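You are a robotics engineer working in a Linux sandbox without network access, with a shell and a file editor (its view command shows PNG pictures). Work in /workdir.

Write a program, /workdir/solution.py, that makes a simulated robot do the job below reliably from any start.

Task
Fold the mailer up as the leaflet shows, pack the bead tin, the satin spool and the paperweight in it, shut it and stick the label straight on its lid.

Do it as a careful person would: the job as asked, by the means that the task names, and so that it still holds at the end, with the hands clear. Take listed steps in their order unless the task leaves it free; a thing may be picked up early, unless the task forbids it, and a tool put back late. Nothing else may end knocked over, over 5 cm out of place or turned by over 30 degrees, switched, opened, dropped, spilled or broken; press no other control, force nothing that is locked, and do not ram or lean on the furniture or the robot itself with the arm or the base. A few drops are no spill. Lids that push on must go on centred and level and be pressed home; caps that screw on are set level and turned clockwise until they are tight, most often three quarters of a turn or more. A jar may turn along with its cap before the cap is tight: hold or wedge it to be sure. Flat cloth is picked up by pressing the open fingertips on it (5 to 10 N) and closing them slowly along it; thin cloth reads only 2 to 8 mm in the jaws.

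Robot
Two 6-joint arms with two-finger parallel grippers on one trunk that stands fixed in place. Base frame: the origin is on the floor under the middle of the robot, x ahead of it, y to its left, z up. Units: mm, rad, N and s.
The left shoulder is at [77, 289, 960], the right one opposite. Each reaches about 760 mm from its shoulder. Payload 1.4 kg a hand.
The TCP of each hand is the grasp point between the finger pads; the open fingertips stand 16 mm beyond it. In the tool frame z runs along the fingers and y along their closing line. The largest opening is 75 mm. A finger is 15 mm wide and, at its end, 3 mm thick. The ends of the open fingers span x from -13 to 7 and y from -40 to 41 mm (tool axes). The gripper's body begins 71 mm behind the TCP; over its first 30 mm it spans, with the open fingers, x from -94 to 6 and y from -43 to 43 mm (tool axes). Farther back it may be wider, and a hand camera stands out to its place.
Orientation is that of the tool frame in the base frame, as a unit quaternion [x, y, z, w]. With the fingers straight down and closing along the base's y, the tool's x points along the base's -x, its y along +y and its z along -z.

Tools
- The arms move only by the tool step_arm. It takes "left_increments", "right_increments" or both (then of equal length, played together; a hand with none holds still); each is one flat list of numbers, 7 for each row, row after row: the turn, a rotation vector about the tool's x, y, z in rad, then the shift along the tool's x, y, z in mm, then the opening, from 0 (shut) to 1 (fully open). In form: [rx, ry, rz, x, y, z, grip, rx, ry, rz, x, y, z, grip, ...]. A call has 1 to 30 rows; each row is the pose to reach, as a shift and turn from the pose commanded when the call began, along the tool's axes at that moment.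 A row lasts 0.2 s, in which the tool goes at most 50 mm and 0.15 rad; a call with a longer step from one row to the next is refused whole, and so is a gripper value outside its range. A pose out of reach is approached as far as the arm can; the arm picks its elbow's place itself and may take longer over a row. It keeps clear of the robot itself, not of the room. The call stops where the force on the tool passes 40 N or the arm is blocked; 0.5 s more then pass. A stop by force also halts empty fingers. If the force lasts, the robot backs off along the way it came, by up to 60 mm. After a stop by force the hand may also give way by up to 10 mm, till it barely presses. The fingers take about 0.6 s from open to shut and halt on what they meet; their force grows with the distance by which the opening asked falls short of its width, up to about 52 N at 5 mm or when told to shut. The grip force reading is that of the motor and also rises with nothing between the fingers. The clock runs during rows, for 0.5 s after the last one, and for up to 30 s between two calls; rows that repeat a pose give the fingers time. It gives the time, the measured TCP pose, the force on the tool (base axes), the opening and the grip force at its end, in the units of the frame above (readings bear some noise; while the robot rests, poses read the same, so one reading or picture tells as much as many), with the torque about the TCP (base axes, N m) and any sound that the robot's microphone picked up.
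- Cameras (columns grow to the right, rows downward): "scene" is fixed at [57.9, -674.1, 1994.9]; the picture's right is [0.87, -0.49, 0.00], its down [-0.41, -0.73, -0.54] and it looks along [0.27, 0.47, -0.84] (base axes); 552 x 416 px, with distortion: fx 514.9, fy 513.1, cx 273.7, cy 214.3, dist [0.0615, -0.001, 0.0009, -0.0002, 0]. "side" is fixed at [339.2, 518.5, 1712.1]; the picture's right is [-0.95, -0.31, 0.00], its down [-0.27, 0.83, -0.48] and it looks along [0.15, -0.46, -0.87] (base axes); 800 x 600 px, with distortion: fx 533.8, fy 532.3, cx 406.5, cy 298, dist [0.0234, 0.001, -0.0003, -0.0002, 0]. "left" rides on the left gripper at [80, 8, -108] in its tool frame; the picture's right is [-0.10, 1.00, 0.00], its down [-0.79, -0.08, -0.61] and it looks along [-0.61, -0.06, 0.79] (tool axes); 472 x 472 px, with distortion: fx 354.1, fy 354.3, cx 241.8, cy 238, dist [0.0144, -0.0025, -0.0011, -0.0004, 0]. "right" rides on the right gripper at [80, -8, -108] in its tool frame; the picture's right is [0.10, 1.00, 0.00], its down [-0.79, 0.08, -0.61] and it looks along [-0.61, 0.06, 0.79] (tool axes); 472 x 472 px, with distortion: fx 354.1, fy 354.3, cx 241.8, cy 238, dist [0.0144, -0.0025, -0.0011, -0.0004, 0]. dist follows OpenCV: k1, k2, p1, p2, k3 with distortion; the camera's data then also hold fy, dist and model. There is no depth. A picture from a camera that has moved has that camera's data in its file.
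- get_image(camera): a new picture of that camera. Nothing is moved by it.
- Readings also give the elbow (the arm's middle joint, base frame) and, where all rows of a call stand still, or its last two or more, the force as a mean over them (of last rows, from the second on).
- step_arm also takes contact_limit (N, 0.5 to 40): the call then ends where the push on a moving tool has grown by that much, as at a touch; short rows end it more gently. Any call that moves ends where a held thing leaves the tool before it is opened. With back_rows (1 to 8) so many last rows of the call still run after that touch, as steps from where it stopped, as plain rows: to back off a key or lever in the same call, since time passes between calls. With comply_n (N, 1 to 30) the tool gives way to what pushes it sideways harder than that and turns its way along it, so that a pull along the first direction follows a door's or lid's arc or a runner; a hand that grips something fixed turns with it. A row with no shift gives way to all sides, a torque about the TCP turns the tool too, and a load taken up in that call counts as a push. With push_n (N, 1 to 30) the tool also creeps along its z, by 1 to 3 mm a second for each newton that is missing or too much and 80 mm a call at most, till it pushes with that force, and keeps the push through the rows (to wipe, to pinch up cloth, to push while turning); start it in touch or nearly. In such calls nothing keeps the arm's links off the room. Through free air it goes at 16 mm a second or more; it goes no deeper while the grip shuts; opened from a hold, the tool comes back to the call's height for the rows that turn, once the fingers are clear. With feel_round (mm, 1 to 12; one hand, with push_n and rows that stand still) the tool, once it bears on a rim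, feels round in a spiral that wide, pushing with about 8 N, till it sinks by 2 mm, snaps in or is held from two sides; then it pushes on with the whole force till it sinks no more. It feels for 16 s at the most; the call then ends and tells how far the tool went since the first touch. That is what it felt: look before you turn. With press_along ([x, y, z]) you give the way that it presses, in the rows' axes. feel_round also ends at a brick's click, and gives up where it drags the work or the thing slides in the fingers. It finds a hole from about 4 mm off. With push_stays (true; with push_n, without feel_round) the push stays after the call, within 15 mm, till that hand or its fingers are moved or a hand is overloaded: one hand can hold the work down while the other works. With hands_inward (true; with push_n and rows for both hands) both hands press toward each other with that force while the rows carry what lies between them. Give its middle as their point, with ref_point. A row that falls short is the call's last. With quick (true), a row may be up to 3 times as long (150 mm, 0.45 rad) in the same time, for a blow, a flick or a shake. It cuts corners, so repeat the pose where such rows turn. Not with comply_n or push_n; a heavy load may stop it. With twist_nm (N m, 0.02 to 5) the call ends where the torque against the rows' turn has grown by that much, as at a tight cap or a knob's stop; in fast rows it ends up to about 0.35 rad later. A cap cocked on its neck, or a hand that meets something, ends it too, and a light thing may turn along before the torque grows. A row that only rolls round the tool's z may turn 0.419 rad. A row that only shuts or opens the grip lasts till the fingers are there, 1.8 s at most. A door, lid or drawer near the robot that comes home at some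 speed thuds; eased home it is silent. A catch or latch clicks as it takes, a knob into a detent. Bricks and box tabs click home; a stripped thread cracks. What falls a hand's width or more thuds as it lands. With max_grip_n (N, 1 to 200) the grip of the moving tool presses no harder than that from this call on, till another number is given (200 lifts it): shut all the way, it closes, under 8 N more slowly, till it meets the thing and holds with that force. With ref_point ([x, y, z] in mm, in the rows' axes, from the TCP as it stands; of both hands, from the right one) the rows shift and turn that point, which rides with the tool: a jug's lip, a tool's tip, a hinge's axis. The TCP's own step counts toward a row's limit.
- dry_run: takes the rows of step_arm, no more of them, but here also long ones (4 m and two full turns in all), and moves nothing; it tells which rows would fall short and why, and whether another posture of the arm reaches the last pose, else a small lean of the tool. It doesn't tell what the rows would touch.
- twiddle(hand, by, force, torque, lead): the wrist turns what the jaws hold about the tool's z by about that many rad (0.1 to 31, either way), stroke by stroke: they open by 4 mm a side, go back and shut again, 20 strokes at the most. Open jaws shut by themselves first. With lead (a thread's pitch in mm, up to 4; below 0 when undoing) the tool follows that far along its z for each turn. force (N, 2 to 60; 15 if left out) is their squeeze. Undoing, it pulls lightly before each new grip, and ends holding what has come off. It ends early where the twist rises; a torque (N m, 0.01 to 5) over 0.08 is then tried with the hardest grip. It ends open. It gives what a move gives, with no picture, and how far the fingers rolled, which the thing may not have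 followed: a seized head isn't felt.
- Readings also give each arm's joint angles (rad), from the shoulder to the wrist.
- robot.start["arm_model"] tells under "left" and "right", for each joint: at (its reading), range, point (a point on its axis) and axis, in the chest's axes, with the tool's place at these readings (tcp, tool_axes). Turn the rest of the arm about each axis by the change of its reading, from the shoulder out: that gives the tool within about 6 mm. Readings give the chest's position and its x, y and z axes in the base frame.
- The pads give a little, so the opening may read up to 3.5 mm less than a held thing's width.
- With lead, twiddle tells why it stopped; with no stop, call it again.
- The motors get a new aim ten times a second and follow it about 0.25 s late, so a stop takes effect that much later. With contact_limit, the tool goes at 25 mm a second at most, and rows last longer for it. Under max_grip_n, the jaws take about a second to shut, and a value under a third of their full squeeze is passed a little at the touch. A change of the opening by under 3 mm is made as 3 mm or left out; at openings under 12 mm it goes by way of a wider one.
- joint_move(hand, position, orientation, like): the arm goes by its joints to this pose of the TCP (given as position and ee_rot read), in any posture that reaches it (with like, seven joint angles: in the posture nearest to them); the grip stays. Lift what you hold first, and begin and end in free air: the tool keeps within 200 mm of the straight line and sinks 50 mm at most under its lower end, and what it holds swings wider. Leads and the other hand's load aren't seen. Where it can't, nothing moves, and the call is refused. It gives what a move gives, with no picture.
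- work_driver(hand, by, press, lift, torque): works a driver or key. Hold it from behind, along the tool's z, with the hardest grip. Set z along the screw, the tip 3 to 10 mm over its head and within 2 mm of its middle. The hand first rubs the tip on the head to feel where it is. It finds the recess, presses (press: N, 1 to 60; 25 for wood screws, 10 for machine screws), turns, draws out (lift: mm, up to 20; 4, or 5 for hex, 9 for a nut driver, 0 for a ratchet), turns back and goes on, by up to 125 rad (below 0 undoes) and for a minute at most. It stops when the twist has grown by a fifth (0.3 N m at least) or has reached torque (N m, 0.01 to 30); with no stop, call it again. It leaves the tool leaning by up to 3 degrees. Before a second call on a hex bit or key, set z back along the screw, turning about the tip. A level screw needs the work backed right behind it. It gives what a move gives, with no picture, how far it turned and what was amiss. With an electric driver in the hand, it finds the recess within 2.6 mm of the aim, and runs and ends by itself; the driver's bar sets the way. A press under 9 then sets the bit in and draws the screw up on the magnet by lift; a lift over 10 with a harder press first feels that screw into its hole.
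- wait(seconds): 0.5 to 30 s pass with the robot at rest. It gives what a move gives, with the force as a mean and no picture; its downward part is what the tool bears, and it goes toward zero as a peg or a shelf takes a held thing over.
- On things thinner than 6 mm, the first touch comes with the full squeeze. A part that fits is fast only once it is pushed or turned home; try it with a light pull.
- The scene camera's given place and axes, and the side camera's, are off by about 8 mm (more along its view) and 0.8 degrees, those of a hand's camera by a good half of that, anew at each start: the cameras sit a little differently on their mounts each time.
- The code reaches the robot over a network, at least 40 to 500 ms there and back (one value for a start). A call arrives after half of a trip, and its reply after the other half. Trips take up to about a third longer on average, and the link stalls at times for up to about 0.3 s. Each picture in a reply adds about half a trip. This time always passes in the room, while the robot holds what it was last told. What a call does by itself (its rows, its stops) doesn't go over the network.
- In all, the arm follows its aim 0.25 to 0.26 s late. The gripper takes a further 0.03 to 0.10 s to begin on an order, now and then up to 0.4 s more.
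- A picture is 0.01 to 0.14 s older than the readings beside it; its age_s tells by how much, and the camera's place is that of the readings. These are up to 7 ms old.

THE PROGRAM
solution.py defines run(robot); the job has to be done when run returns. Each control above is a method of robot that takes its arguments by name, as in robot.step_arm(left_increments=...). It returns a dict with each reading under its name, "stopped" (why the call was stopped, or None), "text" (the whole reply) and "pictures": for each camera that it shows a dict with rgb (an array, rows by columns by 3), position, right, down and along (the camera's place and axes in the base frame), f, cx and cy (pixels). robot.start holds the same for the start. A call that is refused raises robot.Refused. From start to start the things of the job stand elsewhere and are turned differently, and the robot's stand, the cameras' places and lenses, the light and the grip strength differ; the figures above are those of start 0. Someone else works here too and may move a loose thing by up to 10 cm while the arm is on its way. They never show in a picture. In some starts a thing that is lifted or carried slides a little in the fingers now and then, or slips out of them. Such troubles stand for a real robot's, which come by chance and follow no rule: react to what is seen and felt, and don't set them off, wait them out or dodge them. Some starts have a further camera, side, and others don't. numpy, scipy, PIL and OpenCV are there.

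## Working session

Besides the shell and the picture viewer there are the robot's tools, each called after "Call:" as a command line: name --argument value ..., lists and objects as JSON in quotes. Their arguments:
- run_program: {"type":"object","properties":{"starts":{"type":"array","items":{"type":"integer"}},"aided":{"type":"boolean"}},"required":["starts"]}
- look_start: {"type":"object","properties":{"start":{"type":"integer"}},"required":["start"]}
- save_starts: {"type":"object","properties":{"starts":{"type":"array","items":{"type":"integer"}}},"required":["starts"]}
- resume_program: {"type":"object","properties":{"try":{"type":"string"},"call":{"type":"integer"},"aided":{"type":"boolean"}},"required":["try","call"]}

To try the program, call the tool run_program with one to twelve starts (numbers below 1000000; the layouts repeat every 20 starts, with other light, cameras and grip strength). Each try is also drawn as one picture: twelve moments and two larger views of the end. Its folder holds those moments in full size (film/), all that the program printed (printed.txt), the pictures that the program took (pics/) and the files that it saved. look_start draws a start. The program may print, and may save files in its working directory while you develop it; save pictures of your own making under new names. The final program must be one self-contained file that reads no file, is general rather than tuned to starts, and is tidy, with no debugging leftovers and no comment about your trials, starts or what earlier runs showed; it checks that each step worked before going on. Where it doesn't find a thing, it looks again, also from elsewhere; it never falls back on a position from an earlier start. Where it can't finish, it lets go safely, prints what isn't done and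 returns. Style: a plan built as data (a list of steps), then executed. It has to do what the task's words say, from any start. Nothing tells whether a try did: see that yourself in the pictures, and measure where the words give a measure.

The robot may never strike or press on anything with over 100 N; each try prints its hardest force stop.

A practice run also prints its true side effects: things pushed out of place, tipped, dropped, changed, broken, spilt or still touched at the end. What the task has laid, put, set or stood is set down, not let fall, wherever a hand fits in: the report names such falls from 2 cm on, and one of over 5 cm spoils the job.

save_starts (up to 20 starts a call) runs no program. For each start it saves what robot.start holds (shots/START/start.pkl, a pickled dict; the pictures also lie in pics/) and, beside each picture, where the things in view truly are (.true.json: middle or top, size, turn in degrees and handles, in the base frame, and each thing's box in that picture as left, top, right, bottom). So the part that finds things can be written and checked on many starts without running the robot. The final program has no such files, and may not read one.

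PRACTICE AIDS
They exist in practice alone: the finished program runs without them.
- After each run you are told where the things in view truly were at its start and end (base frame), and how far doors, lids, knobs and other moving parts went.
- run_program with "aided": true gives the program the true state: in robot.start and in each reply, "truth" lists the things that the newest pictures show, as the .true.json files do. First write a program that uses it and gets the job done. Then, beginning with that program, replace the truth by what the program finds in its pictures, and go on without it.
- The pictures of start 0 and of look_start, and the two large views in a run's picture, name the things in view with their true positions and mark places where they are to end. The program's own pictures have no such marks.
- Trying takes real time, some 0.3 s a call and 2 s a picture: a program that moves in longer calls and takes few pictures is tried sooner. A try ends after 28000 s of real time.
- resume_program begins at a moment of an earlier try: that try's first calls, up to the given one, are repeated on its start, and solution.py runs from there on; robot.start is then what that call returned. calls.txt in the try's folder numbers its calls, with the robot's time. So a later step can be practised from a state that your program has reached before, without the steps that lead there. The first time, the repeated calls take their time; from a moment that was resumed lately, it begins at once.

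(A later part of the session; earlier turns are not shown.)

```bash
cd /workdir; cat src/45_look.py src/50_moves.py
```

```text
    # ------------------------------------------------------------ looking

    def rest_pose(self, arm):
        """Where a hand waits, and its camera sees the whole mailer from its own side, from as far off as its reach allows."""
        y = 40 * round(self.box.p[1] / 40)
        if (arm.name, y) not in self.rests:
            poses, costs, target = [], [], vec(385, y, TABLE + 50)
            for bearing, rise, distance, roll in product(range(110, 146, 5), range(38, 51, 3), range(380, 501, 15), (-10, 0, 10)):
                ray = -turn(Z, arm.side * bearing) @ vec(cosd(rise), 0, sind(rise))
                R = turn(ray, roll) @ hand(arm.side * bearing + 180, 64 - rise, arm.side * bearing + 180)
                poses.append(Pose(target - distance * ray - R @ arm.true_mount().p, R))
                costs.append(((bearing - 120) / 10) ** 2 + ((rise - 46) / 4) ** 2 + (roll / 12) ** 2 - distance / 20)
            self.rests[arm.name, y] = poses[np.argmin(np.where(arm.posture(poses)[1] > 0.1, costs, np.inf))]
        return self.rests[arm.name, y]

    def resting(self, arm):
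        return np.linalg.norm(arm.goal.p - self.rest_pose(arm).p) < 12

    def view(self, name):
        """A picture with its camera's true place."""
        camera, arm = self.picture(name), getattr(self, name, None)
        camera.pose = arm.pose * arm.true_mount() if arm else self.fixed.get(name, camera.pose)
        hide_robot(camera, self.arms)
        if self.woods.get(name) is None:
            self.woods[name] = camera.wood(80)
        if self.woods[name] is None:
            camera.free[:] = 0
        else:
            camera.balance(self.woods[name])
        return camera

    def views(self):
        for arm in self.arms:
            if not self.resting(arm):
                self.leave(arm)
        self.settle()
        return [self.view(name) for name in ("left", "right", *self.fixed)]

    def aside(self, arm, wide):
        return arm.sweep(Pose((300, arm.side * wide, 960), hand(arm.side * 10)), OPENING)

    def find_blank(self):
        """Take the hands aside, and find the flat blank and, by it, the fixed cameras."""
        names, self.fixed = [name for name in self.robot.start["pictures"] if name not in ("left", "right")], {}
        for wide in (430, 520, 330):
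            self.play({arm: self.aside(arm, wide) for arm in self.arms})
            cameras = [self.view(name) for name in names]
            half = [point for cut in CUTS for point in cut]
            score, self.box = spot(cameras, "mailer", TABLE, np.array(half + [(x, -y) for x, y in half[::-1]]), range(-60, 61, 2), 20,
                                   lambda grid: grid[..., 0] > 150)
            for name, camera in zip(names, cameras):
                share, placed, _ = place_camera(camera, self.box, [np.zeros(6)], (14, 8, 5, 3), (0.015, 8))
                LOG(' blank', name, round(score, 2), round(share, 2), self.box.p, round(self.box.yaw))
                if share > 0.4:
                    self.fixed[name] = placed.pose
            if self.fixed:
                return cameras
        raise Failed("the mailer is not to be seen")

    def view_poses(self, arm, count):
        """Joint readings from which a hand sees the blank well, as unlike each other as its reach allows."""
        rng = np.random.default_rng(0)
        poses = []
        for _ in range(600):
            R = hand(rng.uniform(-110, 110)) @ turn(Y, rng.uniform(-5, 35)) @ turn(X, rng.uniform(-25, 25))
            target = self.box((rng.uniform(-20, 90), rng.uniform(-60, 60), 0))
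            pose = Pose(target - R @ (unit(vec(-0.4, 0, 0.92)) * rng.uniform(230, 300) + vec(80, 0, -124)), R)
            if pose.p[2] > 835 and pose.p[0] > 270 and self.box.inv()(pose.p)[0] < 150:
                poses.append(pose)
        q, room = arm.posture(poses)
        q = q[room > 0.12]
        scaled = q * vec(2, 2, 1.5, 2, 2, 1)
        chosen = [int(np.argmin(np.abs(q[:, 5]) + np.abs(q[:, 4] - 1.57)))]
        while len(chosen) < min(count, len(q)):
            chosen.append(int(np.linalg.norm(scaled[:, None] - scaled[chosen], axis=2).min(axis=1).argmax()))
        return q[sorted(chosen, key=lambda i: q[i, 5])]

    def calibrate(self, arm):
        """Look at the blank from many postures, last from the hand's place of rest, and fit the arm's errors to that."""
        views, seeds = [], [vec(a, b, 0, 0, 0, 0) for a in (0, -2, 2) for b in (0, -2, 2)]
        arm.errors = ARM_PRIOR[0].copy()
        for q in [*self.view_poses(arm, 9), None]:
            self.play({arm: arm.sweep(self.rest_pose(arm)) if q is None else arm.sweep_joints(q)})
            self.settle()
            camera = self.picture(arm.name).at(arm.pose * arm.true_mount())
            share, placed, edges = place_camera(camera, self.box, seeds, (30 if len(views) < 3 else 14, 14, 8, 5, 4))
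            if share > 0.62:
                views.append((arm.q, arm.drift, placed, edges))
                fit_arm(arm, views, self.box)
        misfit = fit_arm(arm, views, self.box, finger_ends([v[2] for v in views], arm.true_mount())) if len(views) > 5 else np.inf
        LOG(arm.name, len(views), round(misfit, 2), (arm.errors - ARM_PRIOR[0]) / ARM_PRIOR[1])
        if misfit > 2.5:
            raise Failed(f"the {arm.name} hand's pictures of the blank do not fit together")

    def on_table(self, grid):
        return (self.edge.inv()(grid)[..., 0] > 10) & (self.things["leaflet"].distance(grid) > 10) & (grid[..., 0] < self.things["leaflet"].pose.p[0] + 40)

    def survey(self, cameras):
        """Find the table's edge and what stands round the mailer."""
        blank = self.box(FLAT_EDGES[0])[:, 0]
        self.edge = spot(cameras, "table", TABLE, np.array([(30, 260), (0, 260), (0, -260), (30, -260)]), range(-12, 13, 2), 30,
                         lambda grid: (np.abs(grid[..., 0] - blank.min() + 35) < 50) & (np.abs(grid[..., 1] - self.box.p[1]) < 40))[1]
        foot = spot(cameras, "leaflet", TABLE, np.array([(60, 205), (0, 205), (0, -205), (60, -205)]), range(-12, 13, 2), 30,
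                    lambda grid: (grid[..., 0] > blank.max()) & (np.abs(grid[..., 1] - self.box.p[1]) < 130))[1]
        self.things = {"leaflet": Slab(foot * Pose(R=turn(Y, -66)), [(-20, 260), (340, 260), (340, -260), (-20, -260)], -100, 4)}
        self.find_items(cameras)
        row = np.array([self.items[name].p for name in ITEMS])
        along = np.linalg.svd(row - row.mean(axis=0))[2][0]
        self.things["board"] = block(flat(*row.mean(axis=0)[:2], np.degrees(np.arctan2(along[1], along[0]))), 133, 63, BOARD + 1)
        self.find_feeder(cameras)
        LOG(' survey edge', self.edge.p, round(self.edge.yaw), 'foot', foot.p, round(foot.yaw), 'board', self.things["board"].pose.p, round(self.things["board"].pose.yaw))

    def find_items(self, cameras):
        for name in (name for name in ITEMS if name not in self.done):
            score, pose = spot(cameras, name, TABLE + 22, closed(26 * np.array(ROUND)), [0], 14, self.on_table)
            LOG('  item', name, round(score, 2), solid_error(name, pose))
            if score > 0.08:
                self.note_item(name, pose)
            elif name not in self.items:
                raise Failed(f"the {name} is not to be seen")

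    def note_item(self, name, pose):
        on_board = "board" not in self.things or self.things["board"].distance(vec(*pose.p[:2], TABLE)) < 0
        self.items[name] = flat(*pose.p[:2], pose.yaw, TABLE + ITEM + BOARD * on_board)
        self.things[name] = Slab(flat(*pose.p[:2], 0), 29 * np.array(ROUND[::3]), -50, ITEM + BOARD)

    def find_feeder(self, cameras):
        """Find the label's feeder, and look at the label from above."""
        arm, square = self.left, 62 * np.array([(1, 1), (1, -1), (-1, -1), (-1, 1)])
        score, feeder = spot(cameras, "feeder", TABLE + FEEDER / 2, closed(square), range(-45, 45, 10), 20,
                             lambda grid: self.on_table(grid) & (self.edge.inv()(grid)[..., 0] > 50))
        LOG('  feeder', round(score, 2), feeder.p)
        self.things["feeder"] = block(flat(*feeder.p[:2], feeder.yaw), 80, 80, FEEDER + 1)
        near, mount = flat(feeder.p[0] - 25, feeder.p[1], 0, TABLE + FEEDER), arm.true_mount()
        Rs = [hand(yaw) @ turn(Y, lean) for lean in (0, 10, -10, 20, -20) for yaw in (0, 25, -25, 50)]
        poses = [Pose(near.p - R @ (mount.p + 270 * unit(vec(-0.34, 0, 0.94))), R) for R in Rs]
        self.travel(arm, poses[np.argmax(np.minimum(arm.posture(poses)[1], 0.15))], OPENING)
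        self.settle()
        self.items["label"] = find_solid(self.view(arm.name), "label", LABEL, 0, near, range(-60, 61, 5))
        self.things["feeder"] = block(self.items["label"] * Pose((39, 0, -FEEDER)), 62, 62, FEEDER + 1)

    def set_up(self):
        def measure():
            cameras = self.find_blank()
            for arm in self.arms:
                self.calibrate(arm)
                if arm is self.left:
                    self.play({arm: self.aside(arm, 480)})
            self.play({self.left: self.left.sweep(self.rest_pose(self.left))})
            for name, camera in zip([name for name in self.robot.start["pictures"] if name not in ("left", "right")], cameras):
                camera.pose = self.fixed.get(name, camera.pose)
            self.survey(cameras + self.views())
            self.done.add("set up")

        return 0, measure

    def backdrop(self, camera):
        """Where a picture shows the leaflet, or what lies beyond the table's edge."""
        grid = camera.on_level(np.mgrid[:camera.lit.shape[0]:8, :camera.lit.shape[1]:8][::-1].reshape(2, -1).T, TABLE)
        return cv2.resize(np.uint8(~self.on_table(grid)).reshape(-(-camera.lit.shape[0] // 8), -1), camera.lit.shape[::-1])

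    def estimate(self, cameras):
        """See where the mailer is and how its creases stand, starting from what should have become of it."""
        sights, box, angles = [Sight(camera, self.backdrop(camera)) for camera in cameras], self.box, self.angles
        if "floor" in self.stirred:
            box = seek_place(sights, box, angles, 16)
        angles = seek_angles(sights, box, angles, self.stirred | {"back wall"}, 2)
        for _ in range(3):
            box, angles = refine(sights, seek_place(sights, box, angles, 8), angles)
            angles, before = seek_angles(sights, box, angles, HINGES, 8), angles
            if angles == before:
                break
        self.box, self.angles = box, {**angles, "floor": 0.0}
        for side in (side for side in SIDES if angles[side + " outer wall"] > 80):
            self.angles.update({name: 90.0 for name in HINGES if side in name and ("wall" in name or "ear" in name and angles[name] > 45)})

    def look(self):
        self.cameras = self.views()
        self.estimate(self.cameras)
        self.stirred = set()

    # ------------------------------------------------------------ moving about

    def other(self, arm):
        return self.right if arm is self.left else self.left

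    def room(self, arm, rows, angles=None, touching=(), other_rows=None, finger=0, slack=6):
        """For each thing, the room round an arm in each of these rows. The fingers, or one, may meet the touching panels."""
        centres, radii = balls = arm_balls(arm, rows)
        free = hand_balls(arm.side)[:FINGER_BALLS, 4] * finger >= 0
        room = {name: (thing.distance(centres) - radii)[:, FINGER_BALLS * (name in touching):].min(axis=1) for name, thing in self.things.items()}
        room["table"] = (centres[..., 2] - radii - TABLE)[:, FINGER_BALLS:].min(axis=1)
        tips = centres[:, :6]
        room["table's edge"] = np.where(tips[..., 2] < TABLE + 20, self.edge.inv()(tips)[..., 0], 1000).min(axis=1)
        for name, pose in panel_poses(self.box, {**self.angles, **(angles or {})}).items():
            gaps = Slab(pose, PANELS[name][3], 0, CARD).distance(centres) - radii
            gaps[:, :FINGER_BALLS] += slack + 1000 * free * (name in touching)
            room[name] = gaps.min(axis=1)
        sent = arm_balls(arm, rows, sent=True)
        room["stand"] = (PLINTH.distance(sent[0]) - radii).min(axis=1)
        room["trunk"] = (TRUNK.distance(sent[0]) - radii)[:, :-10].min(axis=1)
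        if other_rows != []:
            other = self.other(arm)
            other_rows = other_rows or [(other.aim, other.grip, other.wrench)]
            theirs, theirs_sent = arm_balls(other, other_rows), arm_balls(other, other_rows, sent=True)
            room["other arm"] = np.min([gap(balls, theirs), gap(sent, theirs) + 4, gap(balls, theirs_sent) + 4, gap(sent, theirs_sent) + 4], axis=0)
        return room

    def clearance(self, arm, rows, **options):
        """The least room round an arm along these rows, and what it is to."""
        return min((gaps.min(), name) for name, gaps in self.room(arm, rows, **options).items())

    def lack(self, arm, stops, opening):
        """How much room a way through these joint readings lacks. It should have that of its ends, and more away from them."""
        rows = arm.sweep_joints(*stops, opening=opening, pace=0.028)
        tips, lacks = arm.chain(np.array([row[0] for row in rows]))[0], {}
        away = [0.1 * np.linalg.norm(tips - tips[end], axis=1) for end in (0, -1)]
        for name, gaps in self.room(arm, rows).items():
            lacks[name] = np.maximum(0, np.minimum(np.minimum(gaps[0] + away[0], gaps[-1] + away[1]), 18) - gaps)
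        worst = max(lacks, key=lambda name: lacks[name].max())
        return lacks[worst].max() + 0.02 * np.sum(list(lacks.values())), worst

    def travel(self, arm, pose, opening=None, must=False):
        """Take a hand through free air to a pose: by the first plain way that leaves room, or else by one mended at random."""
        def aside(p, back, up, *level):
            return p.shifted(vec(*level or (0, 0), up) - back * p.R[:, 2])

        here, rng, shifts = arm.goal, np.random.default_rng(0), [(0, 60), (70, 0), (50, 80), (0, 150)]
        shifts += list(rng.uniform((0, 0, -70, -90), (80, 110, 60, 90), (14, 4)))
        q, joints = arm.posture([pose] + [aside(p, *shift) for p in (here, pose) for shift in shifts])
        if joints[0] < 0.03:
            raise Failed(f"the {arm.name} hand cannot reach {pose.p.round()}")
        goal, (outs, ins) = q[0], np.split(np.where(joints[1:, None] > 0.05, q[1:], np.repeat([arm.aim, q[0]], len(shifts), axis=0)), 2)
        ways = [(arm.aim, goal)] + [way for out, back in zip(outs, ins) for way in ((out, goal), (arm.aim, back), (out, back))]
        best = (np.inf,)
        for i in range(220):
            if i < len(ways):
                way = np.linspace(*ways[i], 3)
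            else:
                way = best[2] + rng.normal(0, rng.choice((0.05, 0.12, 0.3)), (3, 6)) * vec(0.6, 0.6, 0.6, 1, 1, 1.5) * (rng.random((3, 1)) < 0.6)
                way = np.clip(way, np.maximum(arm.limits[:, 0] + 0.08, vec(-9, -9, 0.36, -9, -9, -9)), arm.limits[:, 1] - 0.08)
            best = min(best, (*self.lack(arm, [*way, goal], opening), way), key=lambda b: b[0])
            if best[0] < 2.5 + i / 60:
                break
        if best[0] > 2.5: LOG('   travel', arm.name, round(best[0]), best[1], i)
        if best[0] > 14 and not must:
            raise Failed(f"the {arm.name} hand finds no way past the {best[1]}")
        self.play({arm: arm.sweep_joints(*best[2], goal, opening=opening)})

    def leave(self, arm):
        self.travel(arm, self.rest_pose(arm), OPENING, must=True)

    def let_go(self):
        """After a mishap: stop pressing, open the fingers a little, draw the hands back and take them away."""
        self.stirred.add("floor")
        for arm in sorted(self.arms, key=lambda arm: arm.name == self.holder):
            arm.load = 0.0
            for away in (-arm.pose.R[:, 2], Z, unit(Z + arm.side * Y), Z / 1000):
                try:
                    if arm.pose.p[2] < TABLE + 240:
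                        here = arm.pose
                        self.move(arm, Press(), here, arm.opening + 14, here, here, here.shifted(45 * away), step=8, max_grip_n=200)
                    self.leave(arm)
                    break
                except (Failed, self.robot.Refused) as trouble:
                    print(f"drawing back: {trouble}")
        self.holder, self.down = None, 0

    def crease(self, name, along=0.0):
        """A crease's frame as it stands now, moved along the crease."""
        return panel_poses(self.box, self.angles)[PANELS[name][0]] * CREASES[name] * Pose((0, along, 0))

    def key_rows(self, arm, keys):
        """Rows for a list of Keys, and the least room that the joints have in them."""
        q, room = arm.posture([key.pose for key in keys])
        at, force, torque = np.swapaxes([(key.pose.R @ key.press.at, key.press.force, key.press.torque) for key in keys], 0, 1)
        return list(zip(q, [key.opening / OPENING for key in keys], np.c_[force, np.cross(at, force) + torque])), room

    def rate(self, arm, keys, touching):
        """How much room a stroke leaves, and to what."""
        rows, joints = self.key_rows(arm, keys)
        if joints.min() < 0.04:
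            return -100.0, "reach"
        return min([(joints.min() * 150, "joints")] + [self.clearance(arm, [row], angles=key.angles, touching=touching, other_rows=[])
                                                       for row, key in zip(rows, keys)])

    def pins(self, spots, down, work):
        """Keys in which fingertips bear on one of these spots, each with how near the work comes to shifting it."""
        leans = [(0, 0)] + [(lean, towards) for lean in (18, 36) for towards in range(0, 360, 45)]
        hands = [(hand(yaw, *lean), 0) for yaw in range(-120, 121, 30) for lean in leans]
        hands += [(hand(yaw) @ turn(Y, lean), opening) for yaw in range(-135, 136, 15) for lean in (-30, -15, 0, 15, 30, 42) for opening in PINS]
        keys = [Key(Pose((x, y, CARD + 6 * abs(R[2, 0]) + 2.7 * abs(R[2, 1])), R), opening) for x, y in spots for R, opening in hands]
        tips = np.array([key.pose(np.outer((-0.5, 0.5), Y) * key.opening) for key in keys])
        on_card = np.min([Slab(Pose(), PANELS[name][3], -99, 99).distance(tips) for name in self.lying(work)], axis=0).max(axis=1) < -7
        places, forces = np.array([key.pose(key.press.at) for key in work]), np.array([key.press.force for key in work])
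        strain = np.abs(np.cross(places - self.box(tips.mean(axis=1))[:, None], forces)[..., 2]).max(axis=1)
        strain /= down * np.array([20 + key.opening / 2 for key in keys])
        for wall in (name for name in PANELS if PANELS[name][0] == "floor"):
            edge = self.crease(wall)
            lifting = (np.cross(places - edge.p, forces) @ edge.R[:, 1]).max()
            strain = np.maximum(strain, lifting / (160 + 0.7 * down * np.maximum(0, -edge.inv()(self.box(tips))[..., 0]).mean(axis=1)))
        return [(Key(self.box * keys[i].pose, keys[i].opening), strain[i]) for i in np.nonzero(on_card & (strain < 1.15))[0]]

    def pinches(self, arm, name):
        """Keys in which a hand takes the standing front wall, or the lid by way of a flat wing, by its faces, as for pins."""
        if name == "lid":
            keys = [self.astride(name, (x, arm.side * 68), turn(Y, 90) @ hand(yaw) @ turn(Y, lean * arm.side * np.sign(yaw)), {}, 30)
                    for x in (190, 198) for yaw in (-90, 90) for lean in (38, 48, 58, 68)]
        else:
            keys = [self.astride(name, (-106, arm.side * y), turn(Y, -90) @ hand(yaw) @ turn(Y, lean), {name: max(86, self.angles[name])}, 22)
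                    for y in (0, 18, 35, 50) for yaw in (-90, 90) for lean in (-30, -15, 0, 15, 30, 45)]
        for key in keys:
            key.pinch = True
        return [(key, 0.0) for key in keys]

    def lying(self, work):
        """The panels that stay flat on the table during a stroke."""
        poses = panel_poses(self.box, {**self.angles, **next(key for key in work if key.peak).angles})
        return [name for name, pose in poses.items() if pose(CORNERS[name])[:, 2].max() < TABLE + 5]

    def best_pin(self, arm, spots, down, work):
        """How well, and in what Key, a hand can best hold the mailer while the other works: at a spot, or by a named panel."""
        named = isinstance(spots, str)
        options = self.pinches(arm, spots) if named else self.pins(spots, down, work)
        if not options:
            return -np.inf, None
        rows, joints = self.key_rows(arm, [key.backed(up) for up in (0, 45) for key, _ in options])
        fit = np.nonzero(joints.reshape(2, -1).min(axis=0) > 0.1)[0]
        if not len(fit):
            return -np.inf, None
        keys, strain = zip(*[options[i] for i in fit])
        hardest = max(work, key=lambda key: np.linalg.norm(key.press.force[:2]))
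        rows = [(*rows[i][:2], self.bracing(key.pose, down, hardest).wrench(key.pose)) for i, key in zip(fit, keys)]
        work_rows, touching = self.key_rows(self.other(arm), work)[0], self.lying(work) + [spots, arm.name + " lid wing"][:named * (1 + (spots == "lid"))]
        rooms = [self.room(arm, rows, key.angles, touching, [] if i else work_rows[::2], slack=0) for i, key in enumerate(work[1::5] + [key for key in work if key.peak])]
        room = np.min([gaps for room in rooms for gaps in room.values()], axis=0)
        score = np.minimum(room, 16) + 0.05 * room - 6 * np.array(strain)
        score -= [10 * (1 + key.pose.R[2, 2]) + 0.08 * max(0, arm.side * (self.box.p[1] - key.pose.p[1])) for key in keys]
        best = score.argmax()
        P = self.box.inv() * keys[best].pose; LOG('   pin', arm.name, P.p, keys[best].opening, P.R[:, 0], P.R[:, 2], 'twist', round(strain[best], 2), min((round(g[best]), n) for r in rooms for n, g in r.items()))
        return score[best], keys[best]

    def bracing(self, pose, down, key):
        """What a pinning hand presses with, so as to take most of what the other hand pushes with."""
        push = key.press.force * vec(1, 1, 0)
        share = np.clip(1 - 0.35 * down / (np.linalg.norm(push) + 1e-6), 0.4, 1)
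        return Press(-down * Z - share * push, torque=-share * np.cross(key.pose(key.press.at) - pose.p, push) * Z)
```

```bash
cd /workdir; cat src/55_shift.py; sed -n 1,200p src/60_fold.py
```

```text
    def best_key(self, options, touching):
        """Of these (arm, key, cost), the one with most room at the key and on the way to it: (cost, arm, key)."""
        best = (np.inf,)
        for arm in self.arms:
            mine = [(key, cost) for a, key, cost in options if a is arm]
            if mine:
                rows, joints = self.key_rows(arm, [key.backed(up) for up in (0, 45) for key, _ in mine])
                room = np.min([100 * joints, *self.room(arm, rows, touching=touching).values()], axis=0).reshape(2, -1).min(axis=0)
                costs = 18 - np.minimum(room, 18) + [cost for _, cost in mine]
                best = min(best, (costs.min(), arm, mine[costs.argmin()][0]), key=lambda b: b[0])
        LOG('  best_key', round(best[0], 1), best[1].name, (self.box.inv() * best[2].pose).p, (self.box.inv() * best[2].pose).R.T.ravel())
        return best

    def reach(self, arm, key):
        """Bring the fingertips to a key along the fingers, having made up for what they miss by just before it."""
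        self.travel(arm, key.backed(45).pose, key.opening)
        self.move(arm, key.backed(10).pose, key.backed(10).pose, step=10)
        key = key.aimed(key.backed(10).pose.p - arm.pose.p)
        self.move(arm, key.pose, key.pose, step=4)
        return key

    # ------------------------------------------------------------ shifting the mailer

    def free_place(self, x, y, yaw):
        """The pose nearest to this one to which the mailer can be slid with room round it, and stays on the table."""
        poses = panel_poses(Pose(), self.angles)
        points = np.vstack([poses[name](np.c_[rim + (np.roll(rim, 1, axis=0) - rim) * t, np.zeros(len(rim))])
                            for name in PANELS for rim in [np.array(PANELS[name][3])] for t in (0, 0.33, 0.67)])
        places = [flat(x + dx, v, yaw) for dx in range(-70, 51, 10) for v in range(-120, 261, 10)]
        moved = np.array([[self.box.towards(place, t)(points) for t in (0, 0.3, 0.6, 1)] for place in places])
        gaps = np.min([thing.distance(moved).min(axis=2) for thing in self.things.values()], axis=0)
        costs = [((place.p[0] - x) / 14) ** 2 + ((place.p[1] - y) / 50) ** 2 + max(0, 66 - self.edge.inv()(place.p)[0]) ** 2 / 10 for place in places]
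        costs += np.maximum(0, 28 - gaps[:, 3]) ** 2 / 20 + np.maximum(0, np.minimum(gaps[:, 0], 8) - gaps.min(axis=1)) ** 2
        return places[np.argmin(costs)]

    def shift(self, target):
        LOG(' shift', target.p[:2], round(target.yaw))
        self.stirred = {"floor"}
        (self.slide if self.angles["front wall"] < 70 else self.drag)(target)

    def slide(self, target):
        """Slide the mailer over the table, with two fingertips on each of its side flaps."""
        start, keys = self.box, {}
        for arm in self.arms:
            grips = [Pose((0, arm.side * y, CARD + 6 * abs(R[2, 0])), R) for y in (115, 135, 180, 200) for yaw in range(-120, 121, 15)
                     for R in (hand(yaw) @ turn(Y, lean) for lean in (0, 15, -15, 30))]
            scores = []
            for self.box in (target, start):
                rows, joints = self.key_rows(arm, [Key(self.box * grip, PINS[1]).backed(up) for up in (0, 45) for grip in grips])
                scores += [joints * 100, *self.room(arm, rows, touching=[n for n in PANELS if "wall" in n and arm.name in n], other_rows=[]).values()]
                centres, radii = arm_balls(arm, rows)
                scores.append((arm.side * self.box.inv()(centres)[..., 1] - radii)[:, :-8].min(axis=1) - 10)
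            scores = np.minimum(np.reshape(scores, (-1, len(grips))).min(axis=0), 20) - [10 * grip.R[2, 2] + 0.02 * abs(grip.p[1]) for grip in grips]
            keys[arm] = grips[scores.argmax()]
            LOG('  slide', arm.name, scores.max(), keys[arm].p, keys[arm].R[:, 1], keys[arm].R[:, 2])
        for arm, grip in keys.items():
            self.pin(arm, Key(start * grip, PINS[1]), 6)
        count = 2 + int(max(np.linalg.norm((target * grip).p - (start * grip).p) for grip in keys.values()) / 4)
        rows = {}
        for arm, grip in keys.items():
            way = [start.towards(target, t) * grip for t in np.linspace(0, 1, count)]
            rows[arm] = arm.line(Press(2.5 * unit(way[-1].p - way[0].p) - 6 * Z), *way, way[-1])
        self.play(rows)
        for _ in range(3):
            lags = {arm: ((target * grip).p - arm.pose.p) * vec(1, 1, 0) for arm, grip in keys.items()}
            LOG('   lag', *lags.values())
            if np.linalg.norm(list(lags.values()), axis=1).max() > 3:
                self.play({arm: arm.line(*[arm.goal.shifted(lag)] * 2, step=4) for arm, lag in lags.items()})
        self.play({arm: arm.line(Press(-6 * Z), *[Pose((*arm.pose.p[:2], arm.goal.p[2]), arm.goal.R)] * 2, step=5) for arm in self.arms})
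        self.box = target
        for arm in self.arms:
            self.unpin(arm, Key(arm.goal, PINS[1]))
            self.leave(arm)

    def drag(self, target):
        """Slide the mailer by its front wall or, once it is shut, with two fingertips on its lid."""
        start, shut, options = self.box, self.angles["lid"] > 75, []
        for arm in self.arms:
            on_lid = [Key(start * Pose((0, 0, WALL + 6 * abs(R[2, 0])), R), PINS[0]) for yaw in range(-90, 91, 30) for R in (hand(yaw), hand(yaw) @ turn(Y, -15))]
            for key in on_lid if shut else [key for key, _ in self.pinches(arm, "front wall")]:
                joints = arm.posture([target * start.inv() * key.pose])[1][0]
                options.append((arm, key, 10 * (1 + key.pose.R[2, 2]) + 200 * max(0, 0.1 - joints)))
        cost, arm, key = self.best_key(options, ["lid" if shut else "front wall"])
        if cost > 26:
            raise Failed("no hand can slide the mailer")
        key = self.reach(arm, key)
        end = target * start.inv() * key.pose
        self.move(arm, Press(-5 * Z) if shut else 0.0, *[key.pose] * 5); show(self, 'pinched', arm)
        self.move(arm, end, end, end, step=6, swing=2); show(self, 'dragged', arm)
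        self.box = target
        end = Pose((*arm.pose.p[:2], end.p[2]), end.R)
        self.move(arm, Press(), key.opening, *[end] * 3, end.shifted(-45 * end.R[:, 2]), step=10)
        self.leave(arm)

    # ------------------------------------------------------------ ways to fold

    def follow(self, arm, keys, step=4.0):
        """Play a stroke; the other hand, if it pins the mailer, braces against it."""
        rows = {arm: arm.line(*[stop for key in keys for stop in (key.opening, key.press, key.pose)], step=step)}
        if self.down:
            holder = self.other(arm)
            rows[holder], pose = [], holder.goal
            for q, _, wrench in rows[arm]:
                brace = self.bracing(pose, self.down, Key(Pose(arm.true_chain(q)[0]), 0, Press(wrench[:3])))
                rows[holder].append((holder.aim, holder.grip, brace.wrench(pose)))
        try:
            return self.play(rows)
        except Slipped:
            return self.follow(arm, keys[-1:] * 3)

    def pin(self, arm, key, down):
        """Hold the mailer down with the fingertips."""
        self.travel(arm, key.backed(45).pose, key.opening)
        self.move(arm, key.backed(8).pose, step=10)
        if key.pinch:
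            self.move(arm, key.pose, key.pose, 0.0, *[key.pose] * 4, step=4)
        self.move(arm, key.pose, Press(-down * Z), key.pose, key.pose, step=3)
        self.holder, self.down = arm.name, down

    def unpin(self, arm, key):
        if key.pinch:
            self.move(arm, Press(), arm.goal, arm.goal, key.opening, *[arm.goal] * 3)
        self.move(arm, Press(), arm.goal, arm.goal.shifted(6 * Z), arm.goal.shifted(-45 * arm.goal.R[:, 2]), step=8)
        self.holder, self.down = None, 0

    def catch_key(self, name, along, length, R, angle, out=0.0, up=0.0, squeeze=0.0, down=0.0, lift=0.0):
        """The outer fingertip of the open hand against a panel's far edge. R is given in the crease's frame."""
        crease, opening = self.crease(name, along), 24.0
        corner = vec(-6 * np.sign(R[2, 0]) * min(1, 7 * abs(R[2, 0])), opening / 2 * np.sign(R[0, 1]), 0)
        radial = vec(cosd(angle), 0, sind(angle))
        edge = length * radial + vec(out, 0, up - CARD / 2 + 2.7 * abs(R[2, 1]))
        force = lift * np.cross(radial, Y) - squeeze * radial - down * Z
        return Key(crease * Pose(edge - R @ corner, R), opening, Press(crease.R @ force, corner), {name: angle})

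    def touch_keys(self, name, spot, Rs, opening, finger, angles, moment=0.0, about=None):
        """For each of these turns of the hand, the Key with a fingertip (0: both) at a spot of a panel, where it touches
        the face or its rim, and presses so as to turn the crease named by about. A moment below 0 is one on the inner face."""
        poses = panel_poses(self.box, {**self.angles, **angles})
        panel, crease = poses[name], poses[PANELS[about or name][0]] * CREASES[about or name]
        way = np.copysign(1, moment)
        panel = panel * Pose((0, 0, CARD * (way < 0)), np.diag([1, 1, way]))
        points, directions = np.hstack([finger_edges(opening, side) for side in ((finger,) if finger else (-1, 1))])
        face = COVER if name == "lid" and self.angles["tuck"] < 20 else PANELS[name][3]
        tip, outline, each = vec(0, opening / 2 * finger, 0), Slab(Pose(), face, -99, 99), np.arange(len(Rs))
        local = vec(*spot, 0) + (points - tip) @ Rs.swapaxes(1, 2) @ panel.R
        beyond = local[..., :2] @ outline.normals.T - outline.offsets
        heights = np.where(beyond.max(axis=2) <= 0, local[..., 2], -1000)
        first, near = heights.argmax(axis=1), heights > heights.max(axis=1, keepdims=True) - 0.3
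        places, at = panel((*spot, 0)) - np.outer(heights[each, first], panel.R[:, 2]) - Rs @ tip, near @ points / near.sum(axis=1)[:, None]
        places[:, 2] = np.maximum(places[:, 2], TABLE - (Rs[:, 2] @ points.T).min(axis=1))
        rims = np.cross(Z, outline.normals[beyond[each, first].argmax(axis=1)] @ np.eye(2, 3)) @ panel.R.T
        across = unit(np.cross(rims, (Rs @ directions[first, :, None])[..., 0]))
        normals = np.where(points[first, 2:] < 0, across * np.sign(across @ panel.R[:, 2:]), panel.R[:, 2])
        levers = way * np.cross(places + (Rs @ at[..., None])[..., 0] - crease.p, crease.R[:, 1])
        slants = np.degrees(np.arccos(np.clip((normals * unit(levers)).sum(axis=1), -1, 1)))
        ways = unit(normals + 0.22 * unit(levers))
        forces = ways * abs(moment) / np.maximum((ways * levers).sum(axis=1), 0.4 * np.linalg.norm(levers, axis=1))[:, None]
        return [Key(Pose(p, R), opening, Press(f, a), angles, slant) for p, R, f, a, slant in zip(places, Rs, forces, at, slants)]

    def best_turns(self, arm, stages, touching, finger, other_rows, depth):
        """From Keys for each stage of a stroke, choose one a stage: with room, square to the panel, and turning little."""
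        totals, paths, last = None, None, None
        for keys in stages:
            keys = [key for key in keys if key.slant < 58 and key.press.at[2] > -depth and key.pose((0, 0, -85))[2] > TABLE + 25]
            rows, joints = self.key_rows(arm, keys) if keys else ([], np.zeros(0))
            fit = np.nonzero(joints > 0.08)[0]
            if not len(fit):
                return np.inf, None
            keys, rows = [keys[i] for i in fit], [rows[i] for i in fit]
            room = np.min([120 * joints[fit], *self.room(arm, rows, keys[0].angles, touching, other_rows, finger).values()], axis=0)
            costs = np.maximum(0, 22 - room) ** 2 / 12 + [max(0, key.slant - 15) ** 2 / 90 + (key.press.at[2] / 12) ** 2 for key in keys]
            q = np.array([row[0] for row in rows])
            if paths is None:
                totals, paths = costs, [[key] for key in keys]
            else:
                change = (((q[:, None] - last)[..., 3:] / 0.3) ** 2).sum(axis=2)
                both = totals + change + 0.1 * change ** 2
                totals, paths = costs + both.min(axis=1), [paths[i] + [key] for i, key in zip(both.argmin(axis=1), keys)]
            last = q
        return totals.min() / len(stages), paths[totals.argmin()]

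    def push_keys(self, arm, name, spot, about, peak, grip, bends, touching, other_rows):
        """A stroke that folds a crease up to the peak and lets it spring back: (cost, keys). Panels between bend under load."""
        start = self.angles[about]
        moment = strength(about) * (1 if peak > start else -0.4)

        def keys_at(Rs, a, load):
            angles = {about: a, **bends(a, load)}
            return self.touch_keys(name, spot, Rs, *grip, angles, float(load) * moment, about)

        radius = CREASES[about].inv()((*spot, 0))[0]
        angles = self.to_and_fro(start, peak, max(7, np.degrees(10 / radius)))
        marks = np.linspace(min(angles)[0], max(angles)[0], 3 + int(abs(peak - start) / 28))
        loads = np.interp(marks, *np.transpose(sorted(angles[:np.argmax([load for _, load in angles]) + 1])))
        cost, path = self.best_turns(arm, [keys_at(self.box.R @ HANDS, *state) for state in zip(marks, loads)], touching, grip[1], other_rows, 15 if "ear" in name else 32)
        if path is None:
            return cost, None
        turns = Slerp(marks, Rotation.from_matrix([key.pose.R for key in path]))
        keys = [keys_at(turns([a]).as_matrix(), a, load)[0] for a, load in angles]
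        keys[[a for a, _ in angles].index(peak)].peak = True
        keys = [keys[0].backed(30), *keys, keys[-1].backed(30)]
        return cost + max(0, 8 - self.rate(arm, keys, touching)[0]) ** 2 / 12, keys

    def push(self, places, about, peak, pin_spots, grips=((0, 0),), bends=lambda a, load: {}, also=(), dwell=0, down=14.0):
        """Fold a crease by pushing at one of these (arm, panel, spot), while the other hand pins the mailer."""
        tried = [(*self.push_keys(arm, name, spot, about, peak, grip, bends, [name, *also], []), arm, name, spot, grip)
                 for arm, name, spot in places for grip in grips]
        best = (np.inf,)
        for cost, keys, arm, name, spot, grip in sorted(tried, key=lambda t: t[0])[:6]:
            if cost + 2 < best[0]:
                holder = self.other(arm)
                score, pin = self.best_pin(holder, pin_spots, down, keys)
                if pin and score < 8:
                    cost, keys = self.push_keys(arm, name, spot, about, peak, grip, bends, [name, *also], self.key_rows(holder, [pin])[0])
                    score, pin = self.best_pin(holder, pin_spots, down, keys) if keys else (-np.inf, None)
                best = min(best, (cost + max(0, 16 - score) ** 2 / 20, arm, keys, pin, name, grip, score), key=lambda b: b[0])
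        LOG('  push', about, round(peak), [round(t[0], 1) for t in tried], best[0], best[4:], best[0] < 99 and (best[1].name, self.rate(best[1], best[2], [best[4], *also]), 'slant', [round(k.slant) for k in best[2][2::3]]))
        return best[0], lambda: self.perform(*best[1:4], down, dwell)

    def stroke(self, options, touching, spots, down=14.0, at_peak=None):
        """Of these (arm, keys), play the one that leaves most room, while the other hand pins the mailer at one of the spots."""
        rated = sorted(((*self.rate(arm, keys, touching), i) for i, (arm, keys) in enumerate(options)), key=lambda r: -min(r[0], 16) + 0.01 * r[2])
        best = (-np.inf,)
        for room, what, i in rated[:5]:
            if min(room, 16) > best[0] + 2 and room > -20:
                arm, keys = options[i]
                score, pin = self.best_pin(self.other(arm), spots, down, keys)
                best = max(best, (min(room, score, 16), i, pin, room, what), key=lambda b: b[0])
        LOG('  stroke', touching, best[:2], best[3:], [(round(r[0]), r[1], r[2]) for r in rated[:6]])
        return 16 - best[0], lambda: self.perform(*options[best[1]], best[2], down, at_peak=at_peak)

    def enter(self, arm, keys):
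        """Begin a stroke. If it begins by catching an edge, do that till the edge stays on the fingertip. Tells which Key is next."""
        held = [i + 1 for i, key in enumerate(keys) if key.holds]
        for _ in range(5):
            self.travel(arm, keys[0].pose, keys[0].opening)
            if not held:
                return 1
            self.follow(arm, keys[1:held[0]]); show(self,'caught',arm)
            if np.linalg.norm(arm.pose.p - arm.goal.p) < 14:
                return held[0]
            self.move(arm, arm.goal.shifted(20 * Z), Press(), arm.goal.shifted(25 * Z), step=8)
        raise Failed("the card's edge keeps slipping off the finger")

    def track(self, arm, keys):
        """Play a stroke a little at a time, waiting for the card, and aim off by what the fingertips miss. Tells how far off."""
        off, part = np.zeros(3), []
        for i, key in enumerate(keys):
            part.append(key)
            if len(part) < 2 and not (key.firm or key.peak):
                continue
            for _ in range(4):
                self.follow(arm, [step.aimed(off) for step in part]); (i // 2 % PARTS == 0 or key.peak or _) and show(self,str([round(v) for k,v in (key.angles or {}).items()][:2]),arm)
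                miss, way = key.pose.p - arm.pose.p, unit(key.press.force)
                there, blocked = miss @ way < (2.5 if key.firm or key.peak else 6), (arm.felt - key.press.force) @ way > 9
                if blocked and not there and i > 0.7 * len(keys):
                    return off
                if not (blocked or there and key.peak):
                    off = off + 0.7 * miss
                    across = off - off @ way * way
                    off = np.clip(off @ way, -15, 40) * way + across / max(1, np.linalg.norm(across) / 14)
                if there or blocked:
                    break
                part = [key, key]
            if miss @ way > 12 and not key.peak:
                raise Failed("the card does not give way")
            part = []
        return off

    def perform(self, arm, keys, pin, down, dwell=0, at_peak=None):
        """Pin the mailer, play a stroke with a pause at its peak, and take both hands away."""
        holder, top = self.other(arm), [key.peak for key in keys].index(True) + 1
        self.stirred |= set(keys[top - 1].angles)
        self.pin(holder, pin, down); show(self,'pin',holder)
        off = self.track(arm, keys[self.enter(arm, keys):top])
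        if dwell:
            self.read(self.robot.wait(seconds=dwell))
        rest = [key.aimed(off * 0.5 ** (i + 1)) for i, key in enumerate(keys[top:])]
        if at_peak:
            at_peak(arm)
        self.follow(arm, rest, step=7); show(self,'off')
        self.angles.update({name: a if at_peak else max(self.angles[name], rest_after(a) + min(8, dwell / 2)) for name, a in keys[top - 1].angles.items()})
        self.leave(arm)
        self.unpin(holder, pin)
        self.leave(holder)

    def to_and_fro(self, start, peak, short=8.0):
        """Angles up from a little short of where a crease rests and back to short of where it will, with the share of its full load."""
        if peak < start:
            out = [(a, np.clip((a - start) / (peak - start), 0, 1)) for a in np.linspace(start + short, peak, 6)]
            return out + out[-2:0:-1]
        rest = max(start, rest_after(peak))
        up = np.linspace(start - short if start else 0, peak, 2 + int((peak - start) / 11))
```

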